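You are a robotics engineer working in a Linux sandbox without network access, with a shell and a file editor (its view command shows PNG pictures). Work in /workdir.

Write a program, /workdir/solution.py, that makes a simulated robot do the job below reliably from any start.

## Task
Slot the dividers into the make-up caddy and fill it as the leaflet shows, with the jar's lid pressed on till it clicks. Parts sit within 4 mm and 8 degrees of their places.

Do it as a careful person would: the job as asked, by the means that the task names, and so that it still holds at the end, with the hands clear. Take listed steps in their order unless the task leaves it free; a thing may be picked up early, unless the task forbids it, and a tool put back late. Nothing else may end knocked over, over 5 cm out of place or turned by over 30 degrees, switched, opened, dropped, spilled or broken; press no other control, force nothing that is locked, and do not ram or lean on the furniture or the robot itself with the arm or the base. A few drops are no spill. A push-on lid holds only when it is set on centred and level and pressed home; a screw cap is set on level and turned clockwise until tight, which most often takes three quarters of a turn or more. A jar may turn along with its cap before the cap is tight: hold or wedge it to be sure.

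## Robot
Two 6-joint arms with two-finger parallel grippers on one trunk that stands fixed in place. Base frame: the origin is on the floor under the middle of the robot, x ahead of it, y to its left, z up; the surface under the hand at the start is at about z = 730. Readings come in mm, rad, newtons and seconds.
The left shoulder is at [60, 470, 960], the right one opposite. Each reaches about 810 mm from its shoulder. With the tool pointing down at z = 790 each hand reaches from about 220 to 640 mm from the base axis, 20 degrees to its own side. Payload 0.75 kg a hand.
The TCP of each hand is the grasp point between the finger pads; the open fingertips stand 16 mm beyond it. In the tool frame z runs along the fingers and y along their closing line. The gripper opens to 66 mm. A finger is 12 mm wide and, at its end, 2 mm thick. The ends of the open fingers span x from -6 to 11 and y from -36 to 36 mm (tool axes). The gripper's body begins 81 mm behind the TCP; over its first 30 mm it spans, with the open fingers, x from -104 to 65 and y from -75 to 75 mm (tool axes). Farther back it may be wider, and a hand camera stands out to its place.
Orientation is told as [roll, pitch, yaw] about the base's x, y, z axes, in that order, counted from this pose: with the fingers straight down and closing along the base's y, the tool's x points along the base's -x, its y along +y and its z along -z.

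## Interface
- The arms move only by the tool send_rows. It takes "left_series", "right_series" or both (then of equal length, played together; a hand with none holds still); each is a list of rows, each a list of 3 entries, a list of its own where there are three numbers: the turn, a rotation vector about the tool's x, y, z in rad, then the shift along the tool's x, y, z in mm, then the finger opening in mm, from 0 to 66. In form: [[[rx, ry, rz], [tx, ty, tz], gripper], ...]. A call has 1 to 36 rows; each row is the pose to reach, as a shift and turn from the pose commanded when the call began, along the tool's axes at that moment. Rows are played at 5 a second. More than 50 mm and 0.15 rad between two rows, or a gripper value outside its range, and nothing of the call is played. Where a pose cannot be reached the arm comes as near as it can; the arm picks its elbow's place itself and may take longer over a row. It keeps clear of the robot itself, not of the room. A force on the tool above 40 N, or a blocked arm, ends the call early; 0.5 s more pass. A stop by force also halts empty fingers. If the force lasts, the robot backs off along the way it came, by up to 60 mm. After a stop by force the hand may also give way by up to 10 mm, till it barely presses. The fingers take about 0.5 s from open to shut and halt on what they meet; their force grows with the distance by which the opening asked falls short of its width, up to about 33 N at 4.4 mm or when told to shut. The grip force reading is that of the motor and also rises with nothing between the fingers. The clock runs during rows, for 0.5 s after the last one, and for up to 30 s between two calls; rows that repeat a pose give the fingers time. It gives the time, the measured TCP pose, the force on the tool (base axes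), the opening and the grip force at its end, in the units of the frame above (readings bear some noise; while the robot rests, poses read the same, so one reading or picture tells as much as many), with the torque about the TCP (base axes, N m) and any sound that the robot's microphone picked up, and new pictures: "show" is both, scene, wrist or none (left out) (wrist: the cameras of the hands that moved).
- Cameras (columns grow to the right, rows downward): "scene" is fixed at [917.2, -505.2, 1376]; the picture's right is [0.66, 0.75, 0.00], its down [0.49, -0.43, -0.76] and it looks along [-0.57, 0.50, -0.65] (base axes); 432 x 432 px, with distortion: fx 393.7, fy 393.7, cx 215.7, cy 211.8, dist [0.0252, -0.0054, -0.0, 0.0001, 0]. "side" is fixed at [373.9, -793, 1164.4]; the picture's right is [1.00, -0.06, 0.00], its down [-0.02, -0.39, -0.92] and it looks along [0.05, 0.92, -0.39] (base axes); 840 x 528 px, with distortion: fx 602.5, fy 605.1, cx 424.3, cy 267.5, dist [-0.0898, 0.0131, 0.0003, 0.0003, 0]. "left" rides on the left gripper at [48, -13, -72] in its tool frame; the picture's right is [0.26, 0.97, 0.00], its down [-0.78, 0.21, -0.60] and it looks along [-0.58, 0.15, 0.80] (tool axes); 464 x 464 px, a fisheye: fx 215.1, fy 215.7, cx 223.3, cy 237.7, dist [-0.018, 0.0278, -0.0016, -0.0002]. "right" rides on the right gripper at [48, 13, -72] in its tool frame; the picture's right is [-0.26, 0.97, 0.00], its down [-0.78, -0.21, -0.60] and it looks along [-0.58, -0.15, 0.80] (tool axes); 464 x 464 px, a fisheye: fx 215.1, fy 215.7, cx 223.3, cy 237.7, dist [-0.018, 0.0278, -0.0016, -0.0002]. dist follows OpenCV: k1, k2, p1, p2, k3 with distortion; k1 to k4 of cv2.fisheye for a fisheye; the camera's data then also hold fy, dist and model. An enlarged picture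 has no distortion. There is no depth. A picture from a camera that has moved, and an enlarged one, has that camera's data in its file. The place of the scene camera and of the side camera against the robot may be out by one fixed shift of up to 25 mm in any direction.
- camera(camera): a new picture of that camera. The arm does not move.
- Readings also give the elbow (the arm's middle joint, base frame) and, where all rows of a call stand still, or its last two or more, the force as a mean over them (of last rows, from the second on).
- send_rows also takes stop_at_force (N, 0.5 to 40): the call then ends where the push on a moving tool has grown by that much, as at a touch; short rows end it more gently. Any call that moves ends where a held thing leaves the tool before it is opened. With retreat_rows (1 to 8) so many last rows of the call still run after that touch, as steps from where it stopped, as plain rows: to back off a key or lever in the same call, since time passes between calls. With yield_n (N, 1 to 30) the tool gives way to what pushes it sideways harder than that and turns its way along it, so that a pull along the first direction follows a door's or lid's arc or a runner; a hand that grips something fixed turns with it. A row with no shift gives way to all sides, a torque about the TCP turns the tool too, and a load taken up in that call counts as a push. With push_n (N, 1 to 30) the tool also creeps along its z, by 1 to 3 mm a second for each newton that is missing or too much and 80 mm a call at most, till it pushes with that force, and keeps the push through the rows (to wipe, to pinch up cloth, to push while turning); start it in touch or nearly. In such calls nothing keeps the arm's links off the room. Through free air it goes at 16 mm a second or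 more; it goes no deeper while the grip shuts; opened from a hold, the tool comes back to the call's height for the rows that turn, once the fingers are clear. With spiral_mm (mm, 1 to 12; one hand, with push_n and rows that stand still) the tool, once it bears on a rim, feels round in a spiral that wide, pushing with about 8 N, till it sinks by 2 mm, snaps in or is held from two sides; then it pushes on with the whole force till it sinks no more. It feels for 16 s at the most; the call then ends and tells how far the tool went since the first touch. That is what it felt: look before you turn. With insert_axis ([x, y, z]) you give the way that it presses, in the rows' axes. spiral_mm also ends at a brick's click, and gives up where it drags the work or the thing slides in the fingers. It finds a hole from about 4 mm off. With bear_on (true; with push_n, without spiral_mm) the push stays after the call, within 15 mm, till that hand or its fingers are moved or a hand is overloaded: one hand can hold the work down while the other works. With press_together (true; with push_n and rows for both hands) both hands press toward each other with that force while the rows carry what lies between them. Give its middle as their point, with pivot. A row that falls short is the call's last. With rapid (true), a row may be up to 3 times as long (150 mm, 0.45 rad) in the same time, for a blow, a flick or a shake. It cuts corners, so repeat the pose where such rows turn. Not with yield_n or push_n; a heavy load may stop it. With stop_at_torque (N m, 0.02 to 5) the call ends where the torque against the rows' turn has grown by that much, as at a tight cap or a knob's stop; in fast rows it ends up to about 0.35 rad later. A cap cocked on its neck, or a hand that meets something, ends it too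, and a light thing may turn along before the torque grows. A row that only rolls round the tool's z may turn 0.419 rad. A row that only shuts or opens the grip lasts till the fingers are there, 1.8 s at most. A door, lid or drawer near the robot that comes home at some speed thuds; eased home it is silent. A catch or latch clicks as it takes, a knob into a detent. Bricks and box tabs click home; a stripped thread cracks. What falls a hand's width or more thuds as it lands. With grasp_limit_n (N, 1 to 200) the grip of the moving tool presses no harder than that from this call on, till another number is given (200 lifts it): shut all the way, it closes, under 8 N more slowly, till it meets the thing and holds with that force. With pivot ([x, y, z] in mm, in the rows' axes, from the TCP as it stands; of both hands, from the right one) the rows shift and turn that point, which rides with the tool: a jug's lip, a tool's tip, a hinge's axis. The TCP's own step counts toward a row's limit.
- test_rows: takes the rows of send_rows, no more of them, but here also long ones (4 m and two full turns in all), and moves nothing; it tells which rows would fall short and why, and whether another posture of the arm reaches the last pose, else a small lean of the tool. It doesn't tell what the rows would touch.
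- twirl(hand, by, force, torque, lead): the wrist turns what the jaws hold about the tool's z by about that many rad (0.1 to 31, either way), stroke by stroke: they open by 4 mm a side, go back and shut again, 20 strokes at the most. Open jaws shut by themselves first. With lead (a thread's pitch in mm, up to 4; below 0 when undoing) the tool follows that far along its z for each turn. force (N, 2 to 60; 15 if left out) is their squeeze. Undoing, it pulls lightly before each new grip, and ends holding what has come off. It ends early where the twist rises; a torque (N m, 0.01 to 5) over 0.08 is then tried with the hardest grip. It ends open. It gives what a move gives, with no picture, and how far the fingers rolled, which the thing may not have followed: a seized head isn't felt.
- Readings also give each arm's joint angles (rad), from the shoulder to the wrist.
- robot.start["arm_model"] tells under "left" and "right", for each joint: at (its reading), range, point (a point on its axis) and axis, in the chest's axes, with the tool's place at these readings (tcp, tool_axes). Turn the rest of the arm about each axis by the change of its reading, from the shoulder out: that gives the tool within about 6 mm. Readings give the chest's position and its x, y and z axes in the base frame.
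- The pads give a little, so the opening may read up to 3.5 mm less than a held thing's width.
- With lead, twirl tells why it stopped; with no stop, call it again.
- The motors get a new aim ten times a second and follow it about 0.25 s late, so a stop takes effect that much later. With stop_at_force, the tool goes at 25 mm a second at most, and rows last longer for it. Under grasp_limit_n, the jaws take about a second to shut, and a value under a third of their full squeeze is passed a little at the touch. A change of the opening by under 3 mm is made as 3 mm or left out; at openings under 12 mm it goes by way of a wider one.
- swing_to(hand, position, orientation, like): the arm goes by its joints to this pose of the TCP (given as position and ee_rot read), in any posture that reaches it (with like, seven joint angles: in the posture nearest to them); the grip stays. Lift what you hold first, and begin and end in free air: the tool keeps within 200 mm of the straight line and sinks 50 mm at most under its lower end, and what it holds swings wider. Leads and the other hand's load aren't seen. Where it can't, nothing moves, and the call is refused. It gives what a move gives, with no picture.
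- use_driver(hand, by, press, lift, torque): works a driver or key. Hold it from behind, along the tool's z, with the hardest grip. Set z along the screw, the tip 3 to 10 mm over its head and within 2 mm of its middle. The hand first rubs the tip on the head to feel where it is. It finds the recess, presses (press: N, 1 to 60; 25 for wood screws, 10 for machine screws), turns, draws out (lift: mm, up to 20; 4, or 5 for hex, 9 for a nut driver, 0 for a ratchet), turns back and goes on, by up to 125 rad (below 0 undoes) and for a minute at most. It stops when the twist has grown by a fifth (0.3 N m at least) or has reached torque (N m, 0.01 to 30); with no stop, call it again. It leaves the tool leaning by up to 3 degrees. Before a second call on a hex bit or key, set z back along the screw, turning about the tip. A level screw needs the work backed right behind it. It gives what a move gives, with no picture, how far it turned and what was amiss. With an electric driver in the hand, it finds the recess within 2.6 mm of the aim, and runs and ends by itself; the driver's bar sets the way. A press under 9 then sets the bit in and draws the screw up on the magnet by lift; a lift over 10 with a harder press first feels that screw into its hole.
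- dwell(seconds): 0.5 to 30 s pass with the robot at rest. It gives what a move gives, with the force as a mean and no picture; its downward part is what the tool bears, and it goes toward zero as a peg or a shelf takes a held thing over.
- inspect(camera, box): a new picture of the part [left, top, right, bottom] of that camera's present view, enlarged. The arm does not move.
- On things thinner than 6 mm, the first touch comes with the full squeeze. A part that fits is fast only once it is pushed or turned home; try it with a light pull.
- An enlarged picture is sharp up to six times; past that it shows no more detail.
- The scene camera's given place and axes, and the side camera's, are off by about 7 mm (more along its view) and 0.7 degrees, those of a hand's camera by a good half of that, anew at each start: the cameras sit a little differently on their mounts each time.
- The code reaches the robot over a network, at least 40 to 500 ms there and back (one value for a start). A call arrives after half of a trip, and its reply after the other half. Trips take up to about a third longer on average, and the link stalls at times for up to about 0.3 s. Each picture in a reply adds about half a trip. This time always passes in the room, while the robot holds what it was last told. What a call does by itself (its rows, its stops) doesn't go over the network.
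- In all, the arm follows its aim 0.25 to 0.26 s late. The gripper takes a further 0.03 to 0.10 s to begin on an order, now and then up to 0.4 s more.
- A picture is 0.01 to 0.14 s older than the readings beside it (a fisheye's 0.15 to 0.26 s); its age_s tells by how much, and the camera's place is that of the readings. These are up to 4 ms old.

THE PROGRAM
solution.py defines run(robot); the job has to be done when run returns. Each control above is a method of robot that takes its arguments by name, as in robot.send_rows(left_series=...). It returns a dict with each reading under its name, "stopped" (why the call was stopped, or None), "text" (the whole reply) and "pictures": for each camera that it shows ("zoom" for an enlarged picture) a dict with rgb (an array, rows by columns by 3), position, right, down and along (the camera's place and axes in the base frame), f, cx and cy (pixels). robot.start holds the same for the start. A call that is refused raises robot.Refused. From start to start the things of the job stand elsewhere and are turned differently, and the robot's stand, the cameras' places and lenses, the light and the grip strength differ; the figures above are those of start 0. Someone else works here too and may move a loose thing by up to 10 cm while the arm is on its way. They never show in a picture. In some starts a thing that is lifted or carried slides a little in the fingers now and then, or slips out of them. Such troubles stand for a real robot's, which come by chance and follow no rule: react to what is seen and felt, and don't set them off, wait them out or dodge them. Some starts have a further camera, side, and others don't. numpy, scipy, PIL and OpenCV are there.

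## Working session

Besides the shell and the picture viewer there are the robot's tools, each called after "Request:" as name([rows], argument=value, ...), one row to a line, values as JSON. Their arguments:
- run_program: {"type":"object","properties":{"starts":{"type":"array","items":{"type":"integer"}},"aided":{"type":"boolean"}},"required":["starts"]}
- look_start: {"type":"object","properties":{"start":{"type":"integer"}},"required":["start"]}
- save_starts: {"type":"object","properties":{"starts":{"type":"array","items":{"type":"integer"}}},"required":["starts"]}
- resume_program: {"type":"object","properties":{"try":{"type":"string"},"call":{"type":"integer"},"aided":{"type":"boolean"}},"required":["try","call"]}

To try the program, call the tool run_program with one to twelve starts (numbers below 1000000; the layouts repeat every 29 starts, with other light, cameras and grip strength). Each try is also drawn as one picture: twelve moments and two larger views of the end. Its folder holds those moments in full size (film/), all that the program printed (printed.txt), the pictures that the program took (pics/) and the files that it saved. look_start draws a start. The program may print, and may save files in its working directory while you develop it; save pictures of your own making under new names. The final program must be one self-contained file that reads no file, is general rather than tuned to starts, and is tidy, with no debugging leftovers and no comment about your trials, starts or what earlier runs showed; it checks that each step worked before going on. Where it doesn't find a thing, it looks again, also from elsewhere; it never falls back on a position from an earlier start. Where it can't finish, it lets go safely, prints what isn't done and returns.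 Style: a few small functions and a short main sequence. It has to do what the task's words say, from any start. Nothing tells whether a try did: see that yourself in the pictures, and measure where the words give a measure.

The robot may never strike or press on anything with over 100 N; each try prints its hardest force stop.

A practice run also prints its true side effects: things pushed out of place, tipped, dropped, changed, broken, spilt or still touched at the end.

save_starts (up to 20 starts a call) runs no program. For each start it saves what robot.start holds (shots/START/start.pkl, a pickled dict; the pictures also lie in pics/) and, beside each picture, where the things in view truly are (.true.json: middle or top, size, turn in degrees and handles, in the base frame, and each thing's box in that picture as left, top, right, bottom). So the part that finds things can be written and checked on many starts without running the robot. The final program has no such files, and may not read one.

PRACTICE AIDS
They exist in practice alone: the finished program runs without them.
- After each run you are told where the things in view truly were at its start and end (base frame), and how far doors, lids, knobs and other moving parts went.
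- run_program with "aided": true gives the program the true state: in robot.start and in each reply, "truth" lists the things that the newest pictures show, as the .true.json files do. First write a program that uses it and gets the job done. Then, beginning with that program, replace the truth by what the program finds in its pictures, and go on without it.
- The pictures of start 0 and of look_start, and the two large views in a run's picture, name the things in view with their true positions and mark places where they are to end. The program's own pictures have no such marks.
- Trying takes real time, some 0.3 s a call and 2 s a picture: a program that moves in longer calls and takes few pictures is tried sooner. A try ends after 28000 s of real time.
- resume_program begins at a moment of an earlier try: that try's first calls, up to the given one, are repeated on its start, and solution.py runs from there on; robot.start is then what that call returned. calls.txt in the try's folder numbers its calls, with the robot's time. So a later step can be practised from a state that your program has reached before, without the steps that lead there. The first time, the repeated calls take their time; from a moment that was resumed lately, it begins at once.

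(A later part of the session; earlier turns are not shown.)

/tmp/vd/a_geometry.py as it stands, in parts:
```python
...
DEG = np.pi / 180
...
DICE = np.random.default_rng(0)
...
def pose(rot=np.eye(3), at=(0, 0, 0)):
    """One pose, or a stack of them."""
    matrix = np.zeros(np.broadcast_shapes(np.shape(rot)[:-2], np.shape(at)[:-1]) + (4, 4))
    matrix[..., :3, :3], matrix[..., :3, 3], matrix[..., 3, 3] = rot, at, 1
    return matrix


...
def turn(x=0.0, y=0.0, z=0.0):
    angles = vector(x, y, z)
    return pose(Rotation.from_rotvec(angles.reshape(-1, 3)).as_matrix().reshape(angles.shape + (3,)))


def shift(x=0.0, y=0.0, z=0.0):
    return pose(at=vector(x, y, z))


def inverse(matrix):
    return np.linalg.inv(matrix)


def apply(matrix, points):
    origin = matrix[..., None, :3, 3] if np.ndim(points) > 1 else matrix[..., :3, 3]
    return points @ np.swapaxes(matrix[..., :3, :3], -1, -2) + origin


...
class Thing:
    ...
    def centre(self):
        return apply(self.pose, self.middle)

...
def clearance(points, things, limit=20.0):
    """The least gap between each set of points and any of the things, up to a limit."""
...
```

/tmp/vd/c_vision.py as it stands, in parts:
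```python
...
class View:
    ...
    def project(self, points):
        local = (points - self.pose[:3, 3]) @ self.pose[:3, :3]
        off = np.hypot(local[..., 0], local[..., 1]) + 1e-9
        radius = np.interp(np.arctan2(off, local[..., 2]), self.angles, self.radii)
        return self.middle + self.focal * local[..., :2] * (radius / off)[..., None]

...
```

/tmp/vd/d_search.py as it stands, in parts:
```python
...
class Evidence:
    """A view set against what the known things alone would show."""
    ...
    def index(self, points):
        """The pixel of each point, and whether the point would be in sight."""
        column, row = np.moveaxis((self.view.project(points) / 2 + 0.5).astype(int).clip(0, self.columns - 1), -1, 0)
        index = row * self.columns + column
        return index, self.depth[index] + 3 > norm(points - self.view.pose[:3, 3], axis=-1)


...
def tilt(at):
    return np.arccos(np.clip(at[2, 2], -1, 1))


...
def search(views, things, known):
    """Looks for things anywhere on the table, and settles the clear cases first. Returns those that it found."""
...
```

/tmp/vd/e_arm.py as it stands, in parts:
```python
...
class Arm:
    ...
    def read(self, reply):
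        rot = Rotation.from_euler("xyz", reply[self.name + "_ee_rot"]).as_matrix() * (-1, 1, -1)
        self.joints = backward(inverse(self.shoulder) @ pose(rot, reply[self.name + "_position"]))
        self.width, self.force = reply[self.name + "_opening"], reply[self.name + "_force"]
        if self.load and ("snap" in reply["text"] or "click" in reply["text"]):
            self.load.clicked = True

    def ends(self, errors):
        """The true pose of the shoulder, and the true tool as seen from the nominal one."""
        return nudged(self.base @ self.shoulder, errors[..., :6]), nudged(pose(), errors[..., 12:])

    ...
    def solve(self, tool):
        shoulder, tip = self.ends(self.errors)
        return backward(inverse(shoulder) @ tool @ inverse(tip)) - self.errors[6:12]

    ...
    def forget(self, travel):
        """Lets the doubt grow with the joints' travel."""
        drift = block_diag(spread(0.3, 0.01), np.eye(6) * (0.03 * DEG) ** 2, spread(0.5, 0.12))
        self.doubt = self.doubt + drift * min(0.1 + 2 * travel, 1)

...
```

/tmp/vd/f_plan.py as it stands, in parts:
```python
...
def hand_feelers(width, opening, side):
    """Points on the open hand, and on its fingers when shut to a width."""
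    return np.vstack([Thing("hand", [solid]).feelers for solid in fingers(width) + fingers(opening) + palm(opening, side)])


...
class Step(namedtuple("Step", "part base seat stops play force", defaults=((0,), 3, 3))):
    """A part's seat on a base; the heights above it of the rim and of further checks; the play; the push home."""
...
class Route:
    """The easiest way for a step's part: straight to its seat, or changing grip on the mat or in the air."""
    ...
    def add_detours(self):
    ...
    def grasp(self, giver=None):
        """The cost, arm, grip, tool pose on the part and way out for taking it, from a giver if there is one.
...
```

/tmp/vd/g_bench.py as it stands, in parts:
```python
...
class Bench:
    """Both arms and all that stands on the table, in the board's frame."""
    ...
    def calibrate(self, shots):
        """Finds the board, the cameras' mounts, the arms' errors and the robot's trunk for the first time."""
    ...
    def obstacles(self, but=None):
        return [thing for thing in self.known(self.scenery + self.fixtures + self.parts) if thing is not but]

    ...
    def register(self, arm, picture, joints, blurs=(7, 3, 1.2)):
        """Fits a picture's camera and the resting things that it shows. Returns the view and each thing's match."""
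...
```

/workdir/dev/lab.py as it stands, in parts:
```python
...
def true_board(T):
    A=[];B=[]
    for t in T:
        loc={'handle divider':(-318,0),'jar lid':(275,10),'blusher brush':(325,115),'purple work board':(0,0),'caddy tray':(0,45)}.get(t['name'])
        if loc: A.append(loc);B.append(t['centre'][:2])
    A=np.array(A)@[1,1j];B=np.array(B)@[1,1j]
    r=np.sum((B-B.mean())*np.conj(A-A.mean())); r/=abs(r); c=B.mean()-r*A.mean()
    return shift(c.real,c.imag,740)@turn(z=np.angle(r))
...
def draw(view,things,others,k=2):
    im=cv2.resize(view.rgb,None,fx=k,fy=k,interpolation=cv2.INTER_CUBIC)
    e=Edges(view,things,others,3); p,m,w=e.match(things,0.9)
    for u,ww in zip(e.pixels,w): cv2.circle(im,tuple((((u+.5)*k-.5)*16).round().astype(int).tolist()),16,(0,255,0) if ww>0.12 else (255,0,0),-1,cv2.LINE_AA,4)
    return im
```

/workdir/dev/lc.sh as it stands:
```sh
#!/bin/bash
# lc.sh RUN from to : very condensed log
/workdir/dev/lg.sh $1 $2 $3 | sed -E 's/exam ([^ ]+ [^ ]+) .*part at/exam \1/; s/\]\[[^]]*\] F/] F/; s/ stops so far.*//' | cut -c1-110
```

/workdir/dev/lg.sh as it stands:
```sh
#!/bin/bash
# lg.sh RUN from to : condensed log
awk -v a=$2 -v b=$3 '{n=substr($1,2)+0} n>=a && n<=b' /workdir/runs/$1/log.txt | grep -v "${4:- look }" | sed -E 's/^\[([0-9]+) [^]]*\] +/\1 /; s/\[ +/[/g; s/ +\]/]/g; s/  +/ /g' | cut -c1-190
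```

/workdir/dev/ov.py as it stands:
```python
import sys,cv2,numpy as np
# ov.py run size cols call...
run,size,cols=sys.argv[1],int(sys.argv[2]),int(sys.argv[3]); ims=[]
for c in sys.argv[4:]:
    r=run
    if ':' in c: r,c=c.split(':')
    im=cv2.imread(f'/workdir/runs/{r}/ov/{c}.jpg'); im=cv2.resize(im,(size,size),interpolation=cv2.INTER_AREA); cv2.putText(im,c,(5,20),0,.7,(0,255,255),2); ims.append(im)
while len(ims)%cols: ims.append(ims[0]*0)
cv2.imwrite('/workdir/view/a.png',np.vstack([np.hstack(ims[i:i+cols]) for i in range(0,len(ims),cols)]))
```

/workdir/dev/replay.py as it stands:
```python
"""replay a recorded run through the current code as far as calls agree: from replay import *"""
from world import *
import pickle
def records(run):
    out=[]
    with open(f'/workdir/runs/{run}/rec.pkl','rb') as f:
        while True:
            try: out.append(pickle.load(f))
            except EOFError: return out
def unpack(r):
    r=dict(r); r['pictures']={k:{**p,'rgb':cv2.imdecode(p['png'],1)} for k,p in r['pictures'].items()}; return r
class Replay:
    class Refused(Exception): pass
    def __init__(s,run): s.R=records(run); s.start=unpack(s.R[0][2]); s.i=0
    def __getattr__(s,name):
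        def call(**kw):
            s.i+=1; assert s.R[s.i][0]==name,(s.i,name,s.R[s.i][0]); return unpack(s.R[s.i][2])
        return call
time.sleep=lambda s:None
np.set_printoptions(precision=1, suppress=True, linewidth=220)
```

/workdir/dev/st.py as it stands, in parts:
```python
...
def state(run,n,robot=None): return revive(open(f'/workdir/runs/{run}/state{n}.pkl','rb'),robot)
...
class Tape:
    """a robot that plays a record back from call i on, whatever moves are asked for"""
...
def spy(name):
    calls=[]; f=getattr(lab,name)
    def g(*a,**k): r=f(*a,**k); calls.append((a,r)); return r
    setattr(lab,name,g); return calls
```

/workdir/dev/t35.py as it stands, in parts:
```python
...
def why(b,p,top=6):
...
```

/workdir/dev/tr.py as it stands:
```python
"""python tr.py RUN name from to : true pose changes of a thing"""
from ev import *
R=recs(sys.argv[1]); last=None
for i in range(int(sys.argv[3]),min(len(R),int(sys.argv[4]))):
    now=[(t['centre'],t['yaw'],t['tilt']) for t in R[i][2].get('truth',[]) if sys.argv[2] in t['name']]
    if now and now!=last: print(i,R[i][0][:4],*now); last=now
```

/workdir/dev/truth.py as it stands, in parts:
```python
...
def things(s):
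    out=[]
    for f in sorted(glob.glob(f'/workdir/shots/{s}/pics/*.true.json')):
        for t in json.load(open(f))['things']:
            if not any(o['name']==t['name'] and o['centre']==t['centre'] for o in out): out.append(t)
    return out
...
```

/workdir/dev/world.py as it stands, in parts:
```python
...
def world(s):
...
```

```bash
cd /workdir/dev; ./lg.sh 015_start96 72 92 zzz | cut -c1-150; python tr.py 015_start96 tray 50 140;  ./lc.sh 015_start96 574 590; ./lc.sh 015_start102 578 586;  rm -f ../view/a.png; python ov.py 015_start96 530 3 75 78 84 582a 582b 015_start102:583b
```

```text
72 l 4r at [37.8 2.7 48.6] off [0.1 1.7 1.7][0.4 -0.1 0.1] F [-1.9 0.2 2.7] w 4.1
73 look l 0.96/430 [0. -0.4 -0.2][0. 0. -0.] tray 0.93/180[0.2 1.2 0.]
74 look r zoom 0.90/412 [-0. -0.1 0.][0. -0. -0.] 
74 exam 0.52/32 0.94/153 [-0.2 0.3 0.][0.1 0. -0.] part at [38.2 47. 17.8] tilt [-0.1 -0.5] yaw 90.0
74 ENTER True
75 l 5r at [38.8 5. 38.8] off [0.5 2.7 2.9][0.4 -0.1 -0.2] F [-1.8 2. 2.] w 4.1
76 l 3r at [39. 5.4 37.8] off [0.7 3. 1.8][0.6 -0.1 -0.1] F [-0.2 -0.3 5.4] w 4.1
77 l 3r at [39. 5.4 37.8] off [0.7 3. 1.8][0.6 -0.2 -0.1] F [-3.7 4.5 3.7] w 4.1
78 look l 0.96/367 [-0.1 -0.5 -0.][-0. 0. -0.] tray 0.94/173[0.4 2.1 0.]
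79 look r zoom 0.89/406 [-0. -0.1 0.][0. -0. -0.] 
79 exam 0.21/23 0.87/138 [0. 0.8 -0.3][0.1 -0.7 -0.] part at [39.2 50.3 7.] tilt [-1. -0.7] yaw 90.2
79 HOME True
80 l 4r at [38.9 4.9 37.7] off [0.2 0.6 0.9][0. -0. 0.1] F [5.9 -7.3 2.3] w 4.1
81 look l 0.96/368 [0. 0.3 0.2][0. -0.1 0.] 
82 look r zoom 0.88/403 [-0. -0.1 0.][0. -0. -0.] 
82 exam 0.21/23 0.86/141 [-0. -0.2 -0.1][-0.1 -0.1 0.1] part at [39.3 50.5 6.9] tilt [-1.1 -0.6] yaw 90.3
83 l 2r at [39. 5.1 37.9] off [0.2 0.6 1.][0.3 -0.1 0.1] F [8.8 -11. 1.2] w 4.1
84 look l 0.97/371 [0. 0.2 -0.1][-0. 0. -0.] 
85 look r zoom 0.89/403 [-0. -0. 0.][0. -0. -0.] 
85 exam 0.27/25 0.88/142 [0.2 -0.4 0.1][-0.2 -0.2 0.] part at [39.6 50.3 7.3] tilt [-1.5 -0.6] yaw 90.4
86 l 3r at [39. 5. 37.9] off [0.4 0.1 1.3][-0. -0. -0.] F [9.5 -11.5 0.4] w 4.1
87 look l 0.96/370 [0. 0.1 0.][-0. 0. 0.] 
88 look r zoom 0.88/406 [0. 0. 0.][-0. 0. -0.] 
88 exam 0.27/25 0.87/139 [0. -0.2 -0.][0. 0. -0.1] part at [39.6 49.9 7.2] tilt [-1.4 -0.6] yaw 90.4
89 l 2r at [39. 4.8 37.8] off [0.4 -0.2 1.2][0.1 -0.1 -0.] F [7.8 -9. 2.4] w 4.1
90 look l 0.97/371 [0. 0.1 0.][-0. 0. 0.] 
91 look r zoom 0.88/409 [0. 0. 0.][-0. 0. 0.] 
91 exam 0.20/24 0.88/139 [0.2 0.1 0.][-0. -0.2 -0.] part at [39.7 49.9 7.3] tilt [-1.7 -0.7] yaw 90.3
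92 l 3r at [38.2 5.1 37.8] off [-0.4 -0. 1.1][0.1 0.2 -0.1] F [1.6 -1.2 -0.7] w 20.1
57 send ([514.0, 44.0, 756.0], -122.0, 0)
93 send ([517.0, 41.0, 756.0], -122.0, 0)
119 send ([519.0, 40.0, 756.0], -122.0, 0)
123 send ([520.0, 38.0, 756.0], -122.0, 0)
124 send ([521.0, 37.0, 756.0], -122.0, 0)
574 l 36r at [-88.3 33.9 216.1] off [3.1 -0.6 24.6] F [2.3 -1.1 4.1] w 18.6
575 l 4r at [-89.3 35. 191.4] off [2.1 0.5 -0.1] F [1.9 -1.4 3.2] w 18.6
576 r 26r at [47.7 -66.5 222.7] off [0.3 -1.4 -2.6] F [-4.4 -12.6 0.5] w 65.9
579 exam 0.70/149 0.81/215 [-88.6 35.6 128.5] tilt [-0.2 -0.4] yaw 1.2
580 l 10r at [-93.1 35.7 123.8] off [-1.9 0.5 -0.] F [2.8 -0.8 3.5] w 18.5
582 exam 0.68/150 0.79/176 [-92.3 35.7 61.1] tilt [-0.2 0.3] yaw 1.1
583 l 9r at [-92.9 34.6 122.5] off [-1.2 -0.3 -1.1] F [3.7 -0.8 3.4] w 18.5
584 l 9r at [-91.1 34. 123.7] off [0.6 -0.9 0.] F [2.7 -0.5 2.8] w 18.5
585 l 9r at [-91.5 35.1 124.6] off [0.2 0.2 0.9] F [3.6 -0.6 3.1] w 18.5
586 l 4r at [-91.3 35.1 115.7] off [0.3 0.2 1.1] F [2.7 -0.8 3.2] w 18.5
588 exam 0.72/128 0.82/124 [-90.5 35.2 52.9] tilt [-0.4 -0.1] yaw 0.8
589 l 4r at [-92.7 35.2 103.6] off [-1. 0.2 -1.] F [2.2 -0.2 2.7] w 18.5
579 exam 0.61/110 0.78/132 [-56.6 -4. 33.] tilt [-0.3 -0.2] yaw -1.4
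579 HOME True
580 l 3r at [-56.8 -3.1 96.3] off [1. -0.4 1.9] F [0. -1.1 3.2] w 29.6
581 l 8r at [-55.5 -3.1 138.6] off [1.5 0. 2.3] F [-0.8 -0.1 -6.7] w 29.6
583 exam 0.65/88 0.90/155 [-55.8 -3.1 32.6] tilt [-0.2 0.5] yaw -1.4
583 DONE gold lipstick in lipstick holder [0.6 -0.3 0.] tray [4.1 45.3]
583 MOVE gold lipstick to lipstick holder
583 grasp gold lipstick cost 2.0 left Grip(x=0, z=59, width=20, opening=30) lean 12
584 r 26r at [527.3 -118.7 287.8] off [0.8 -0.4 -2.2] F [8.6 1.6 2.2] w 66.1
585 l 8r at [-55.6 0.1 145.5] off [0.3 2.1 4.1] F [0.7 -1.2 4.6] w 29.6[ WARN:0@0.009] global loadsave.cpp:275 findDecoder imread_('/workdir/runs/015_start96/ov/75.jpg'): can't open/read file: check file path/integrity
Traceback (most recent call last):
  File "/workdir/dev/ov.py", line 7, in <module>
    im=cv2.imread(f'/workdir/runs/{r}/ov/{c}.jpg'); im=cv2.resize(im,(size,size),interpolation=cv2.INTER_AREA); cv2.putText(im,c,(5,20),0,.7,(0,255,255),2); ims.append(im)
                                                       ~~~~~~~~~~^^^^^^^^^^^^^^^^^^^^^^^^^^^^^^^^^^^^^^^^^^^^^
cv2.error: OpenCV(4.12.0) /io/opencv/modules/imgproc/src/resize.cpp:4208: error: (-215:Assertion failed) !ssize.empty() in function 'resize'
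```

View /workdir/view/a.png

```text
The path /workdir/view/a.png does not exist. Please provide a valid path.
```

```bash
cd /workdir/runs; grep -h -H TROUBLE 01[135]_*/log.txt | sed -E 's/\/log.txt:/ /; s/ [0-9]+s c[0-9]+\]/]/' | cut -c1-150 | awk '{k=$1; $2=""; c[$0]++; if(c[$0]==1) o[++n]=$0} END{for(i=1;i<=n;i++) print c[o[i]], o[i]}' | head -40; cd ../dev; ./lc.sh 015_start97 446 456; python tr.py 015_start97 cream 440 470; cat tr.py
```

```text
1 013_start1  TROUBLE the handle divider does not go into its place
1 013_start1  TROUBLE the brush stand is not where it was
1 013_start1  TROUBLE the brush stand has not stayed in its place
1 013_start11  TROUBLE the jar lid is not where it was
1 013_start2  TROUBLE stopped in row 9 (right hand): the force on the tool passed its limit at 40 N (the readings are from after the stop) (hand on
3 013_start3  TROUBLE the cold cream jar is not where it was
7 013_start3  TROUBLE no hand can get at the gold lipstick
1 013_start4  TROUBLE stopped in row 9 (right hand): the force on the tool passed its limit at 40 N (the readings are from after the stop) (hand on
9 013_start4  TROUBLE the blusher brush or its place is not to be seen
2 013_start5  TROUBLE the brush stand has not stayed in its place
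10 013_start7  TROUBLE the cold cream jar is not where it was
10 015_start100  TROUBLE the gold lipstick is not where it was
9 015_start102  TROUBLE the cotton pad jar or its place is not to be seen
10 015_start103  TROUBLE no hand can get at the short divider
1 015_start105  TROUBLE the blusher brush has not stayed in its place
9 015_start105  TROUBLE the lipstick holder cannot be made out
1 015_start105  TROUBLE the lipstick holder has not stayed in its place
1 015_start106  TROUBLE the brush stand is not where it was
10 015_start108  TROUBLE no hand can get at the short divider
1 015_start110  TROUBLE the lipstick holder is not where it was
1 015_start97  TROUBLE stopped in row 7 (right hand): the held thing left the tool; the commanded pose is now the measured one
9 015_start97  TROUBLE no hand can get at the gold lipstick
1 015_start99  TROUBLE the short divider has not stayed in its place
2 015_start99  TROUBLE the jar lid has not stayed in its place
1 015_start99  TROUBLE stopped in row 22 (right hand): the force on the tool passed its limit at 57 N (the readings are from after the stop); the c
2 015_start99  TROUBLE stopped in row 23 (right hand): the force on the tool passed its limit at 54 N (the readings are from after the stop); the c
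1 015_start99  TROUBLE stopped in row 23 (right hand): the force on the tool passed its limit at 50 N (the readings are from after the stop); the c
1 015_start99  TROUBLE stopped in row 23 (right hand): the force on the tool passed its limit at 53 N (the readings are from after the stop); the c
1 015_start99  TROUBLE stopped in row 23 (right hand): the force on the tool passed its limit at 73 N (the readings are from after the stop); the c
1 015_start99  TROUBLE stopped in row 23 (right hand): the force on the tool passed its limit at 49 N (the readings are from after the stop); the c
1 015_start99  TROUBLE stopped in row 23 (right hand): the force on the tool passed its limit at 51 N (the readings are from after the stop); the c
447 r 6r at [225. -119.5 85.9] off [0.4 -1.3 -0.6] F [-0.9 0.1 2.9] w 66.0
448 r 5r at [224.5 -118.1 56.7] off [-0.1 0. 0.3] F [2.5 1.2 4.1] w 66.0
450 r 3r at [224.6 -117.7 56.6] off [-0.2 0.2 -0.] F [-1.4 -0.4 4.8] w 54.0
451 r 6r at [223.6 -115.4 77.1] off [-1. 2.3 0.5] F [0.3 0. -7.6] w 54.0
451 next goal cost 1.0 [90.6 19. 6.]
452 TROUBLE stopped in row 7 (right hand): the held thing left the tool; the commanded pose is now the measure
453 l 3r at [-414.1 -133.3 290.4] off [0.4 -2.7 0.4] F [-0.4 -0.2 -0.8] w 66.0
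454 l 5r at [-412.5 -131.1 313.7] off [1.5 2.2 3.2] F [1.1 -1.6 -5.8] w 66.0
455 r 3r at [211.9 -109.2 149.7] off [0. 0. 0.] F [-0.6 -1.2 -1.2] w 0.0
456 r 3r at [211.9 -109.2 149.7] off [0. 0. 0.] F [-1.3 0. 0.] w 65.6
440 send ([292.0, -188.0, 769.0], 35.0, 0)
451 send ([295.0, -187.0, 789.0], 35.0, 1)
452 send ([296.0, -182.0, 769.0], 36.0, 0)
"""python tr.py RUN name from to : true pose changes of a thing"""
from ev import *
R=recs(sys.argv[1]); last=None
for i in range(int(sys.argv[3]),min(len(R),int(sys.argv[4]))):
    now=[(t['centre'],t['yaw'],t['tilt']) for t in R[i][2].get('truth',[]) if sys.argv[2] in t['name']]
    if now and now!=last: print(i,R[i][0][:4],*now); last=now
```

```bash
cd /workdir/runs; ls 015_start97 | grep -v state | head -20; ls 015_start97/film | head -30
```

```text
calls.txt
film
film.png
log.txt
ov
pics
printed.txt
rec.pkl
solution.py
00_0s.png
01_38s.png
02_126s.png
03_182s.png
04_289s.png
05_400s.png
06_622s.png
07_854s.png
08_1055s.png
09_1234s.png
10_1518s.png
11_1736s.png
```

```bash
cd /workdir; rm -f view/a.png; python -c "
import cv2
im=cv2.imread('runs/015_start97/film.png'); print(im.shape); h=im.shape[0]
cv2.imwrite('view/a.png',im[int(h*0.5):])"
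```

```text
(1000, 1280, 3)
```

View /workdir/view/a.png

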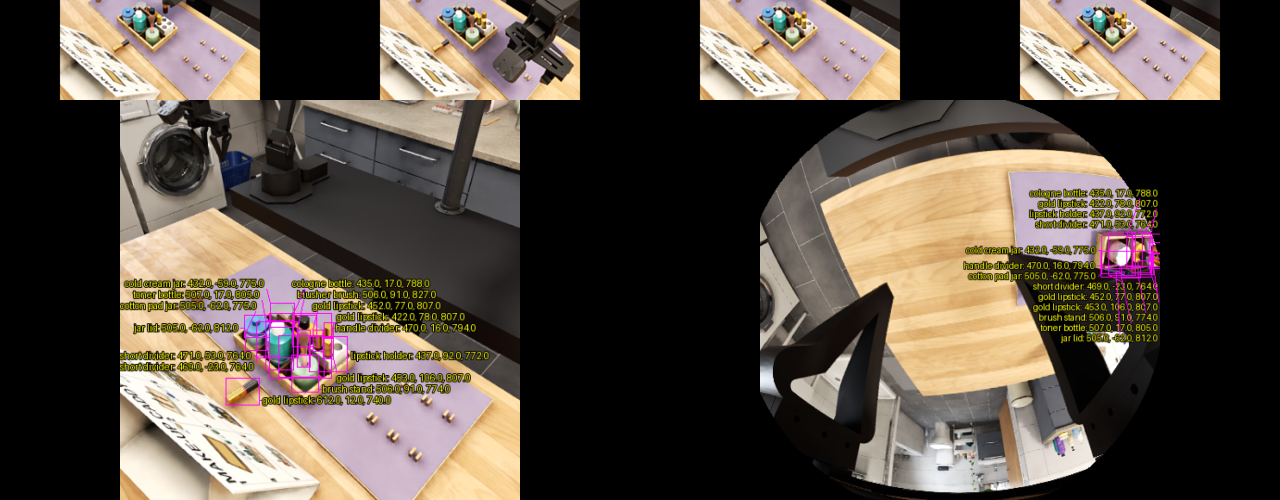

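```bash
cd /workdir/dev; cp /tmp/vd/c_vision.py ../src/; cat t35.py; cat world.py | head -50; cat t21.py; grep -m3 -h "SURVEY\|PLAN" ../runs/015_start97/log.txt ../runs/015_start100/log.txt | cut -c1-480
```

```text
"""why can a part not be grasped: python t35.py START name x y"""
from world import *
import lab
class Stub: pass
def bench(s):
    Bi,fixed,parts=world(s); r=Stub(); r.start=truth.start(s); b=Bench(r)
    for a in b.arms: a.base=Bi
    b.trunk.pose=Bi; b.scenery[1].pose=fixed[4].pose; b.lost=[]
    for p in b.parts:
        q=next((q for q in parts if q.name==p.name),None)
        if q: p.pose=q.pose; parts.remove(q)
        else: b.lost.append(p)
    return b
def why(b,p,top=6):
    G,L,T=grasps(p.name); S=spins(p.name); rows=[]; ob=b.obstacles(p)
    for arm in b.arms:
        for g,l,t in zip(G,L,T):
            tools=p.pose@S@t; ways=shift(z=[0,30,90])[:,None]@tools; J=arm.solve(ways); room=np.minimum(J-lab.LOWEST,lab.HIGHEST-J).min(0)
            for i in np.flatnonzero((room.min(1)>-.16)&(J[...,2].min(0)>.545)&(tools[:,2,2]<-.25)&(abs(tools[:,2,1])<.55)):
                pts=apply(ways[:2,i],hand_feelers(g.width,g.opening,arm.side)); gs=[clearance(pts,[o]).min() for o in ob]
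                rows.append((min(gs),arm.name,g,round(l/DEG),i,ob[np.argmin(gs)].name,J[0,i].round(2),room[i].min().round(2)))
    for r in sorted(rows,key=lambda r:-r[0])[:top]: print('  %.1f'%r[0],*r[1:])
if __name__=='__main__':
  for s,x,y in ((9,-45,173),(19,-191,175),(10,14,196),(12,13,196)):
    b=bench(s); p=min(b.parts,key=lambda p:norm(p.centre()[:2]-(x,y))); print(s,p.name,[q.name for q in b.lost]); why(b,p)
from lab import *
NAMES=['short divider']*2+['handle divider','cotton pad jar','toner bottle','brush stand','jar lid','blusher brush','cold cream jar','cologne bottle','lipstick holder']+['gold lipstick']*4
def true_pose(t,Bi):
    th=Thing(t['name'],SHAPES[t['name']]); c=apply(Bi,np.array(t['centre'],float)); yaw=t['yaw']*DEG+np.arctan2(Bi[1,0],Bi[0,0])
    if t['tilt']==0: return shift(c[0],c[1],t['foot_top_z'][0]-740)@turn(z=yaw)
    d=np.array([np.sign(c[0]),0,0]) if abs(c[0])-360>abs(c[1])-160 else np.array([0,np.sign(c[1]),0])
    if t['tilt']>45:
        e=np.array([-np.sin(yaw),np.cos(yaw),0]); d=e*np.sign(e@d)
    return shift(*c)@turn(*(np.cross(UP,d)*t['tilt']*DEG))@turn(z=yaw)@shift(*-th.middle)
def world(s):
    T=truth.things(s)
    if s+29<40:
        for t in truth.things(s+29):
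            if not any(o['name']==t['name'] and norm(np.subtract(o['centre'],t['centre']))<15 for o in T): pass
    Bi=inverse(true_board(T)); parts=[]
    for n in dict.fromkeys(NAMES):
        ps=[Thing(n,SHAPES[n],true_pose(t,Bi)) for t in T if t['name']==n]
        parts+=sorted(ps,key=lambda p:-p.pose[0,3])
    lx,ly={3:(-94,277),7:(105,279),20:(-7,280),19:(-70,260),21:(0,244),18:(0,279)}.get(s%29,(0,260))
    fixed=[Thing(n,SHAPES[n],p) for n,p in (('table',pose()),('trunk',Bi),('board',pose()),('socket',pose()),('leaflet',shift(lx,ly,-10)),('tray',shift(0,45)))]
    return Bi,fixed,parts
from world import *
class Stub: pass
def carry(arms,step,obst):
    p=step.part; o=''; R=Route(arms,step,obst); giver=None
    for leg in range(5):
        c,arm,grip,G,outd=R.grasp(giver); arm.hold=inverse(G); arm.grip=grip
        if c==np.inf: return o+'FAIL',99
        if leg==0: c0=c
        lean=np.degrees(np.arctan2(-G[2,0],-G[2,2]))
        c2,kind,at=R.next_stop(arm,arms[arm is arms[0]],3*leg); p.pose=at
        o+=f'{arm.name[0]}{GRIPS[p.name].index(grip)}:{lean:.0f}'+(f'({c:.0f})' if c>4 else '')
        if c2==np.inf: return o+'STUCK',99
        if kind=='goal': return o+(f'<{c2:.0f}>' if c2>4 else ''),c0
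        giver=arm if kind=='air' else None; o+='~' if giver else '_'
        arm.joints=arm.solve(p.pose@G); arm.width=grip.width
    return o+'LOOP',99
ORDER=os.environ.get('ORDER')
for s in map(int,sys.argv[1:]):
    Bi,fixed,parts=world(s); r=Stub(); r.start=truth.start(s); b=Bench(r); t0=time.time()
    for a in b.arms: a.base=Bi
    b.trunk.pose=Bi; b.scenery[1].pose=fixed[4].pose; b.lost=[]
    for p in b.parts:
        q=next((q for q in parts if q.name==p.name),None)
        if q: p.pose=q.pose; parts.remove(q)
        else: b.lost.append(p)
    steps=[x for x in leaflet_steps(b) if x.part not in b.lost]
    if ORDER: steps=[steps[int(c,16)] for c in ORDER if int(c,16)<len(steps)]
    out=[]; total=0; queue=plan(b,steps); t1=time.time()-t0
    for st in queue:
        o,c=carry(b.arms,st,b.obstacles(st.part)); st.part.pose=st.goal(); total+=c
        if c>6 or st.base is b.board or '<' in o: out.append(st.part.name.replace('lipstick h','h').replace('brush s','s')[:3]+('^' if st.base is b.board else ' ')+o)
    print(s,f'{t1:.0f}s sum {total:.0f}',' | '.join(out),flush=True)
[19 38s c32] SURVEY lost [] short[-219    0    0] short[-268    0    0] handl[-319    0    0] blush[325 116   0] toner[170 110   0] stand[-167   39    0] lid[275  11   0] holde[-170  -52    0] pad[180  11   0] cream[ 223 -118    0] colog[391 119 -10] gold[-150  106    0] gold[153 -44   0] gold[ 138 -146    0] gold[ 12 161  -4]t88 leafl[-24 242 -10] tray[-1 45  0]
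[19 38s c63] PLAN short short handl toner pad stand lid blush holde cream colog gold gold gold gold  short:5.2 short:2.7 handl:2.5 toner:2.3 pad:3.8 stand:2.8 lid:2.0 blush:4.7 holde:3.2 cream:2.0 colog:1.9 gold:1.5 gold:2.4 gold:1.9 gold:inf gold^:inf gold:2.2 gold^:inf gold:2.2
[476 817s c165] SURVEY lost [] short[53 54  6] short[-23  53   6] handl[15 53  6] blush[-62  87  20] toner[12 90  6] stand[-62  87   6] lid[90 90 58] holde[-62  17   6] pad[90 90  6] cream[ 219 -114    0] colog[454 141 -10] gold[-150  106    0] gold[153 -44   0] gold[ 138 -147    0] gold[ 11 160  -2]t89 leafl[-24 242 -10] tray[15 53  0]
[19 41s c33] SURVEY lost [] short[-219    0    0] short[-268    0    0] handl[-318    0    0] blush[326 116   0] toner[170 111   0] stand[-214  135    0] lid[275  11   0] holde[-272 -115    0] pad[ 122 -109    0] cream[217 -83   0] colog[391  17 -10] gold[ 53 169  -3]t90 gold[156  -4   0] gold[-48 147   0] gold[ -12 -172  -10] leafl[ 82 260 -10] tray[ 0 45  0]
[19 41s c60] PLAN gold^ gold^ short short handl toner pad stand lid blush holde cream colog gold gold gold gold  short:6.9 short:7.4 handl:6.1 toner:1.7 pad:3.7 stand:3.6 lid:1.8 blush:3.0 holde:7.5 cream:1.8 colog:1.6 gold:inf gold^:9.2 gold:1.9 gold:4.5 gold:inf gold^:3.0 gold:2.1 gold:2.2
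[46 136s c68] SURVEY lost [] short[-218    0    0] short[-268    0    0] handl[-319    0    0] blush[326 116   0] toner[170 110   0] stand[-216  135    0] lid[275  10   0] holde[-273 -115    0] pad[ 121 -109    0] cream[217 -83   0] colog[391  16 -10] gold[ 52 169  -3]t89 gold[156  -5   0] gold[-48 147   0] gold[ -13 -172  -10] leafl[ 82 260 -10] tray[ 0 45  0]
```

```bash
cd /workdir/dev; cat > t45.py <<'EOF'
from st import *
from t35 import why
np.set_printoptions(precision=2)
for run,x,y in (('015_start97',12,196),('015_start99',11,196),('015_start100',53,196)):
    T=Tape(run); b=state(run,19,T); p=min(b.parts,key=lambda p:norm(p.centre()[:2]-(x,y))); print(run,p.pose[:3,2],p.pose[:3,3],[ (a.errors[6:12]/DEG).round(1) for a in b.arms],[a.ends(a.errors)[0][:3,3].round() for a in b.arms])
    p.pose=shift(z=3)@p.pose; why(b,p,8)
EOF
python t45.py; ./lc.sh 015_start99 58 75
```

```text
015_start97 [0.08 1.   0.04] [ 11.7  160.76  -3.6 ] [array([ 0. , -0.4,  0.9, -0.8, -1.3, -4. ]), array([-0.2, -0.7,  0.1,  0.8,  0.2,  0.6])] [array([-426., -373.,  223.]), array([ 512., -340.,  222.])]
  0.2 left Grip(x=0, z=16, width=20, opening=30) 126 37 table [-0.8   1.25  0.63  0.51  0.72 -0.94] -0.04
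  -0.1 left Grip(x=0, z=35, width=20, opening=30) 132 37 tray [-0.8   1.31  0.56  0.65  0.68 -1.05] -0.1
  -0.8 left Grip(x=0, z=35, width=20, opening=30) 126 36 table [-0.75  1.28  0.6   0.36  0.62 -0.86] -0.06
  -0.8 left Grip(x=0, z=35, width=20, opening=30) 132 36 table [-0.77  1.24  0.73  0.64  0.5  -1.14] -0.02
  -1.0 left Grip(x=0, z=35, width=20, opening=30) -126 12 table [-0.75  1.27  0.62  0.39  0.61  2.25] -0.05
  -1.4 left Grip(x=0, z=16, width=20, opening=30) 120 36 table [-0.75  1.23  0.65  0.23  0.68 -0.75] -0.02
  -1.9 left Grip(x=0, z=16, width=20, opening=30) 132 37 tray [-0.82  1.22  0.76  0.75  0.61 -1.19] -0.0
  -2.1 left Grip(x=0, z=16, width=20, opening=30) -120 12 tray [-0.75  1.22  0.68  0.25  0.67  2.37] -0.01
015_start99 [ 0.06  1.   -0.  ] [ 11.06 161.25  -1.65] [array([-1.1, -0. ,  0.2,  1.4,  2.1, -3. ]), array([-0.7, -0.6,  0.9, -2.3, -2.4, -4.7])] [array([-479., -415.,  221.]), array([ 455., -346.,  223.])]
  0.0 right Grip(x=0, z=35, width=20, opening=30) 132 32 tray [ 0.71  1.26  0.63 -0.66  0.79  1.42] -0.05
  -0.0 right Grip(x=0, z=16, width=20, opening=30) -120 8 tray [ 0.69  1.26  0.57 -0.34  0.92 -1.98] -0.04
  -0.2 right Grip(x=0, z=35, width=20, opening=30) -120 9 table [ 0.64  1.24  0.63 -0.24  0.77 -2.02] -0.02
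  -0.3 right Grip(x=0, z=53, width=20, opening=30) -126 9 table [ 0.65  1.28  0.58 -0.39  0.73 -1.91] -0.07
  -0.7 right Grip(x=0, z=16, width=20, opening=30) 114 33 table [ 0.63  1.21  0.63 -0.11  0.83  1.01] 0.0
  -0.9 right Grip(x=0, z=16, width=20, opening=30) 120 33 table [ 0.66  1.16  0.77 -0.28  0.7   1.18] 0.05
  -0.9 right Grip(x=0, z=16, width=20, opening=30) 132 31 tray [ 0.76  1.29  0.58 -0.69  0.93  1.37] -0.07
  -0.9 right Grip(x=0, z=35, width=20, opening=30) 120 33 table [ 0.64  1.25  0.6  -0.23  0.78  1.11] -0.03
015_start100 [0.02 1.   0.  ] [ 52.55 168.69  -3.32] [array([-0.4, -0.2,  0.2,  0.1,  1.2,  2.9]), array([-0.6, -0.3, -0.3,  2.7, -2.6, -1.3])] [array([-521., -412.,  221.]), array([ 420., -377.,  220.])]
  3.2 right Grip(x=0, z=59, width=20, opening=30) -90 12 table [ 0.5   1.22  0.55 -0.01  1.4  -2.57] -0.05
  3.2 right Grip(x=0, z=53, width=20, opening=30) -90 12 table [ 0.51  1.22  0.55 -0.01  1.4  -2.56] -0.05
  3.2 right Grip(x=0, z=35, width=20, opening=30) -90 12 table [ 0.52  1.22  0.55 -0.01  1.4  -2.55] -0.05
  3.2 right Grip(x=0, z=16, width=20, opening=30) -90 12 table [ 0.54  1.22  0.55 -0.01  1.4  -2.54] -0.05
  3.1 right Grip(x=0, z=35, width=20, opening=30) 90 36 table [ 0.51  1.22  0.55 -0.01  1.4   0.59] -0.05
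  3.1 right Grip(x=0, z=16, width=20, opening=30) 90 36 table [ 0.53  1.22  0.55 -0.01  1.4   0.6 ] -0.05
  2.8 right Grip(x=0, z=59, width=20, opening=30) -96 12 table [ 0.52  1.22  0.55 -0.07  1.31 -2.54] -0.05
  2.8 right Grip(x=0, z=53, width=20, opening=30) -96 12 table [ 0.52  1.22  0.55 -0.07  1.31 -2.53] -0.05
58 exam 0.74/115 0.91/232 [-60.3 -119.6 0.3] tilt [0.8 -0.1] yaw -0.2
58 DONE gold lipstick in board [0.1 0.4 0.] tray [-0.2 46.1]
58 MOVE gold lipstick to board
58 grasp gold lipstick cost 23.0 right Grip(x=0, z=35, width=20, opening=30) lean -120
59 l 26r at [-475.6 -206.1 288.1] off [-0.8 0.1 -1.9] F [0.7 -0.3 -2.1] w 65.6
60 r 33r at [21.8 187.8 33.3] off [-1.4 -0.9 -1.3] F [0.8 1.7 3.1] w 29.4
62 r 6r at [18.9 189.4 27.] off [-0.9 0.9 1.8] F [-14.8 -12.7 4.6] w 29.4
63 r 9r at [18.4 188.2 26.1] off [-1.4 -0.3 0.9] F [-15.6 -12.3 4.5] w 29.4
64 r 9r at [20. 188.6 25.4] off [0.2 0.1 0.2] F [-15.6 -12.8 4.] w 29.4
65 r 4r at [14.6 189.2 8.7] off [0.4 0.4 2.7] F [-18.2 -15.8 7.2] w 29.8
67 r 8r at [14.1 189.2 9.5] off [0.1 0.4 3.6] F [-21.3 -16.9 8.5] w 29.8
68 r 8r at [13.7 190.1 9.3] off [-0.3 1.4 3.4] F [-21.5 -14.6 11.1] w 30.1
69 r 9r at [14.1 189.5 9.5] off [0.1 0.7 3.6] F [-21.7 -17.3 12.6] w 30.4
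70 r 9r at [13.4 188.7 9.4] off [-0.6 -0. 3.5] F [-15.6 -10.9 12.] w 30.1
71 r 3r at [13.3 189.1 7.8] off [-0.8 0.4 1.9] F [-6.9 -5.7 8.1] w 18.9
72 r 7r at [15.3 186.7 23.5] off [2. -2.4 -14.3] F [18.2 14.2 -6.5] w 18.9
72 next air cost 11.8 [-33.4 21.2 247.7]
73 r 36r at [-35.4 78.6 163.] off [15.9 63.7 -107.] F [15.6 11.6 -1.] w 18.9
74 r 28r at [-51.4 16.1 262.] off [-0. 1.2 -8.] F [10.3 7.3 -0.9] w 18.9
75 grasp gold lipstick cost 12.9 left Grip(x=0, z=59, width=20, opening=30) lean 6
```

```bash
cd /workdir/dev; cat > t45.py <<'EOF'
from st import *
np.set_printoptions(precision=2)
for run,x,y in (('015_start97',12,196),('015_start99',11,196),('015_start100',53,196)):
    T=Tape(run); b=state(run,19,T); p=min(b.parts,key=lambda p:norm(p.centre()[:2]-(x,y))); at=p.pose
    R=Route(b.arms,Step(p,b.board,shift(0,-100)),b.obstacles(p)); R.add_detours(); c=shift(*p.centre())
    for sw in (0,-12,12,-20,20,-30,30):
        p.pose=c@turn(z=sw*DEG)@inverse(c)@at; r=R.grasp(); J=r[1].solve(p.pose@r[3])
        print(run,sw,'%.1f'%r[0],r[1].name,r[2],J,'%.1f'%clearance(apply(p.pose@r[3],hand_feelers(20,30,r[1].side)),b.obstacles(p)))
EOF
python t45.py
```

```text
015_start97 0 inf left Grip(x=0, z=53, width=20, opening=30) [-0.63  1.65  0.56 -2.86  0.9  -1.89] -14.9
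015_start97 -12 24.8 left Grip(x=0, z=16, width=20, opening=30) [-0.75  1.19  0.78  0.33  0.54 -0.61] -2.8
015_start97 12 inf left Grip(x=0, z=53, width=20, opening=30) [-0.7   1.62  0.63  3.06  0.91 -1.6 ] -14.9
015_start97 -20 inf left Grip(x=0, z=53, width=20, opening=30) [-0.52  1.65  0.53 -2.34  1.05 -2.3 ] -14.9
015_start97 20 inf left Grip(x=0, z=53, width=20, opening=30) [-0.75  1.64  0.59  2.82  0.92 -1.41] -14.9
015_start97 -30 17.6 left Grip(x=0, z=16, width=20, opening=30) [-0.67  1.17  0.82 -0.19  0.5   0.15] -2.8
015_start97 30 inf left Grip(x=0, z=53, width=20, opening=30) [-0.81  1.66  0.53  2.54  0.97 -1.18] -14.9
015_start99 0 31.1 right Grip(x=0, z=16, width=20, opening=30) [ 0.63  1.22  0.63 -0.11  0.83  1.01] -3.7
015_start99 -12 inf left Grip(x=0, z=53, width=20, opening=30) [-0.69  1.42  0.54 -1.39  0.21 -2.65] -14.8
015_start99 12 10.2 right Grip(x=0, z=16, width=20, opening=30) [ 0.67  1.14  0.86 -0.41  0.61  1.06] -2.0
015_start99 -20 inf left Grip(x=0, z=53, width=20, opening=30) [-0.65  1.42  0.54 -1.41  0.37 -2.56] -14.8
015_start99 20 9.8 right Grip(x=0, z=16, width=20, opening=30) [ 0.64  1.11  0.93 -0.26  0.52  0.8 ] -2.0
015_start99 -30 inf left Grip(x=0, z=53, width=20, opening=30) [-0.61  1.41  0.54 -1.39  0.56 -2.49] -14.8
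015_start99 30 9.2 right Grip(x=0, z=16, width=20, opening=30) [ 0.62  1.17  0.74 -0.12  0.75  0.44] 0.2
015_start100 0 9.4 right Grip(x=0, z=16, width=20, opening=30) [ 0.67  1.11  0.97 -0.87  0.66  1.35] -1.9
015_start100 -12 24.5 right Grip(x=0, z=16, width=20, opening=30) [ 0.62  1.22  0.65 -0.32  0.95 -2.07] -3.1
015_start100 12 11.2 right Grip(x=0, z=16, width=20, opening=30) [ 0.58  1.17  0.73 -0.22  0.9  -2.59] -1.2
015_start100 -20 inf left Grip(x=0, z=53, width=20, opening=30) [-0.68  1.52  0.54 -2.3   0.63 -2.31] -15.0
015_start100 20 9.0 right Grip(x=0, z=16, width=20, opening=30) [ 0.56  1.1   0.9  -0.22  0.68  0.42] -1.7
015_start100 -30 inf left Grip(x=0, z=53, width=20, opening=30) [-0.64  1.51  0.54 -2.07  0.78 -2.49] -15.0
015_start100 30 8.9 right Grip(x=0, z=16, width=20, opening=30) [ 0.53  1.09  0.92 -0.04  0.65  0.09] -1.7
```

```bash
cd /workdir/dev; cat t43.py; cat > t46.py <<'EOF'
"""python t46.py RUN... : first survey's views are cached; search with several DICE seeds, compared with truth"""
from st import *
def first_views(run):
    f=f'/tmp/fv_{run}.pkl'; T=Tape(run); b=Bench(T); shots=list(b.first_shots)
    for n,k,d in T.R[1:]:
        if n=='send_rows': [a.read(d) for a in b.arms if a.name+'_series' in k]
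        elif n=='camera':
            a=b.arms[k['camera']=='right']; shots.append((a,unpack(d)['pictures'][a.name],a.joints))
            if len(shots)==10: break
    b.calibrate(shots); views=[]
    for a,p,j in shots: a.forget(1); views.append(b.register(a,p,j,(4,2,1.2))[0])
    return b,views
def truths(run):
    s=int(run.split('start')[1]); T=truth.things(s%29); Bi=inverse(true_board(T))
    return [(t['name'],apply(Bi,np.array(t['centre'],float)),t['tilt']) for t in T]
if __name__=='__main__':
  for run in sys.argv[1:]:
    b,views=first_views(run); tr=truths(run); poses=[v.pose for v in views]; o=''
    calls=spy('find')
    for seed in range(int(os.environ.get('SEEDS',2))):
        lab.DICE=np.random.default_rng(seed+1); calls.clear(); t0=time.time()
        for v,p in zip(views,poses): v.pose=p
        found=search(views,b.lost,b.obstacles()); mer={a[1]:r[1] for a,r in calls}
        for t in b.lost:
            if t not in found: o+=f' {t.name[:9]} MISSED {mer[t]:.2f}'
            elif t.name!='leaflet':
                d,tl=min((norm(c-t.centre()),tl) for n,c,tl in tr+[(t.name,np.ones(3)*999,0)] if n==t.name)
                if d>5 or abs(tl-tilt(t.pose)/DEG)>5: o+=f' {t.name[:9]} d{d:.0f} t{tilt(t.pose)/DEG:.0f}/{tl} {mer[t]:.2f}'
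        o+=f' [{min(mer[t] for t in found):.2f} {time.time()-t0:.0f}s] |'
    print(run,o,flush=True)
EOF
(python t46.py 015_start{96,97,99,100,101,102} 013_start{0,1,2,3,4,5} & python t46.py 015_start{103,105,106,108,110,111} 013_start{6,7,11,17,20,22}; wait)
```

```text
"""first survey replayed: python t43.py RUN..."""
from st import *
class Done(Exception): pass
s0=search; f0=find; M={}
def s1(views,things,known): found=s0(views,things,known); raise Done(views,found)
def f1(e,t,k): r=f0(e,t,k); M[t]=r[1]; return r
lab.search=s1; lab.find=f1; r0=Bench.register; SH=[]
def reg(b,*a): v,m=r0(b,*a); SH.append(sum(x.share*(x.count+1) for x in m.values())/(1+sum(x.count for x in m.values()))); return v,m
Bench.register=reg
def first(r):
    T=Tape(r); b=Bench(T); tr=T.start['truth']+T.R[19][2]['truth']; Bi=inverse(true_board(T.start['truth']))
    try: b.survey()
    except Done as d: views,found=d.args
    err=lambda p:min([norm(apply(Bi,np.array(t['centre']))-p.centre()) for t in tr if t['name']==p.name] or [0])
    print(r,'reg min %.2f'%min(SH[-10:]),' '.join(f"{p.name[:2]+p.name.split()[-1][:2]}{'' if p in found else '!!'}:{M[p]:.2f}/{err(p):.0f}" for p in b.lost),flush=True)
    return b,views,found
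if __name__=='__main__':
  for r in sys.argv[1:]: first(r)
015_start103  [0.94 14s] | [0.93 14s] |
015_start96  brush sta d3 t10/0 1.04 [0.90 14s] | [0.90 15s] |
015_start97  gold lips MISSED 0.27 [0.88 16s] | [0.88 15s] |
015_start105  [0.88 21s] | [0.88 18s] |
015_start99  brush sta d2 t8/0 0.99 [0.91 14s] | brush sta d2 t8/0 1.00 [0.94 14s] |
015_start106  brush sta d9 t12/16 0.90 [0.81 20s] | brush sta d3 t9/16 0.89 [0.81 19s] |
015_start100  gold lips MISSED 0.68 [0.87 14s] | [0.82 15s] |
015_start108  toner bot MISSED 0.33 gold lips MISSED 0.62 [0.84 19s] | toner bot MISSED 0.45 gold lips MISSED 0.69 [0.83 20s] |
015_start101  [0.90 13s] | [0.89 13s] |
015_start110  brush sta d5 t10/13 1.03 [0.92 12s] | [0.91 12s] |
015_start102  [0.84 16s] | [0.84 18s] |
015_start111  lipstick  d1 t102/11 1.00 [0.89 12s] | lipstick  d8 t90/11 0.89 [0.89 12s] |
013_start0  [0.84 16s] | [0.85 14s] |
013_start6  [0.89 12s] | [0.89 12s] |
013_start1  [0.88 14s] | [0.86 15s] |
013_start7  [0.93 13s] | [0.92 13s] |
013_start2  brush sta d5 t9/15 0.95 [0.91 15s] | [0.88 13s] |
013_start11  [0.85 12s] | [0.85 15s] |
013_start3  [0.88 13s] | [0.87 14s] |
013_start17  [0.91 12s] | [0.94 12s] |
013_start20  [0.92 14s] | [0.90 14s] |
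013_start4  gold lips MISSED 0.32 [0.81 24s] | [0.79 21s] |
013_start22  [0.80 15s] | [0.78 16s] |
013_start5  [0.90 16s] | [0.93 16s] |
```

```bash
cd /workdir/dev; cat > t47.py <<'EOF'
"""python t47.py RUN:name ... : crops of the first survey's views round the found thing"""
from t46 import *
rows=[]
def crops(views,t,known,n=6,size=260,half=60):
    out=[]
    for v in sorted(views,key=lambda v:norm(v.pose[:3,3]-t.centre())-500*Evidence(v,known).index(t.centre())[1])[:n]:
        k=6; im=np.pad(draw(v,[t],known,k),((600,600),(600,600),(0,0))); u=(v.project(t.centre())*k).astype(int)+600; h=int(k*half*215/norm(v.pose[:3,3]-t.centre()))
        out.append(cv2.resize(im[u[1]-h:u[1]+h,u[0]-h:u[0]+h],(size,size),interpolation=cv2.INTER_AREA))
    return np.hstack(out)
if __name__=='__main__':
  for a in sys.argv[1:]:
    run,name=a.split(':'); b,views=first_views(run); found=search(views,b.lost,b.obstacles()); t=next(t for t in sorted(b.lost,key=lambda t:t in found) if name in t.name)
    if t not in found: t.pose=min((p.pose for p in world(int(run.split('start')[1])%29)[2] if p.name==t.name),key=lambda p:-min(norm(p[:3,3]-f.pose[:3,3]) for f in found))
    print(a,t in found,t.pose[:3,3],t.pose[:3,2]*57,b.scenery[1].pose[:3,3]); rows.append(crops(views,t,b.obstacles()+[f for f in found if f is not t],half=t.radius*1.2))
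  cv2.imwrite('/workdir/view/a.png',np.vstack(rows)[...,::-1])
EOF
rm -f ../view/a.png; python t47.py 015_start99:stand 015_start106:stand 015_start108:toner 015_start108:gold
```

```text
015_start99:stand True [-167.9  136.7   -0.6] [-1.8 -7.5 56.5] [-88.3 270.7 -10. ]
015_start106:stand True [-186.8  166.9    1.5] [ 0.6  6.5 56.6] [-78.6 238.3 -10. ]Traceback (most recent call last):
  File "/workdir/dev/t47.py", line 14, in <module>
    print(a,t in found,t.pose[:3,3],t.pose[:3,2]*57,b.scenery[1].pose[:3,3]); rows.append(crops(views,t,b.obstacles()+[f for f in found if f is not t],half=t.radius*1.2))
                                                                                          ~~~~~^^^^^^^^^^^^^^^^^^^^^^^^^^^^^^^^^^^^^^^^^^^^^^^^^^^^^^^^^^^^^^^^^^^^^^^^^^
  File "/workdir/dev/t47.py", line 8, in crops
    out.append(cv2.resize(im[u[1]-h:u[1]+h,u[0]-h:u[0]+h],(size,size),interpolation=cv2.INTER_AREA))
               ~~~~~~~~~~^^^^^^^^^^^^^^^^^^^^^^^^^^^^^^^^^^^^^^^^^^^^^^^^^^^^^^^^^^^^^^^^^^^^^^^^^^
cv2.error: OpenCV(4.12.0) /io/opencv/modules/imgproc/src/resize.cpp:4208: error: (-215:Assertion failed) !ssize.empty() in function 'resize'
```

View /workdir/view/a.png

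```text
The path /workdir/view/a.png does not exist. Please provide a valid path.
```

```bash
cd /workdir/dev; sed -i 's/(600,600),(600,600)/(1500,1500),(1500,1500)/; s/+600; h/+1500; h/' t47.py; rm -f ../view/a.png; python t47.py 015_start99:stand 015_start106:stand 015_start108:toner 015_start108:gold
```

```text
015_start99:stand True [-167.9  136.7   -0.6] [-1.8 -7.5 56.5] [-88.3 270.7 -10. ]
015_start106:stand True [-186.8  166.9    1.5] [ 0.6  6.5 56.6] [-78.6 238.3 -10. ]
015_start108:toner False [168.5 180.6  13.9] [-7.7 51.9 22.3] [  7.7 260.2 -10. ]
015_start108:gold False [-34.  175.9 -10. ] [ 0.  0. 57.] [  7.7 260.3 -10. ]
```

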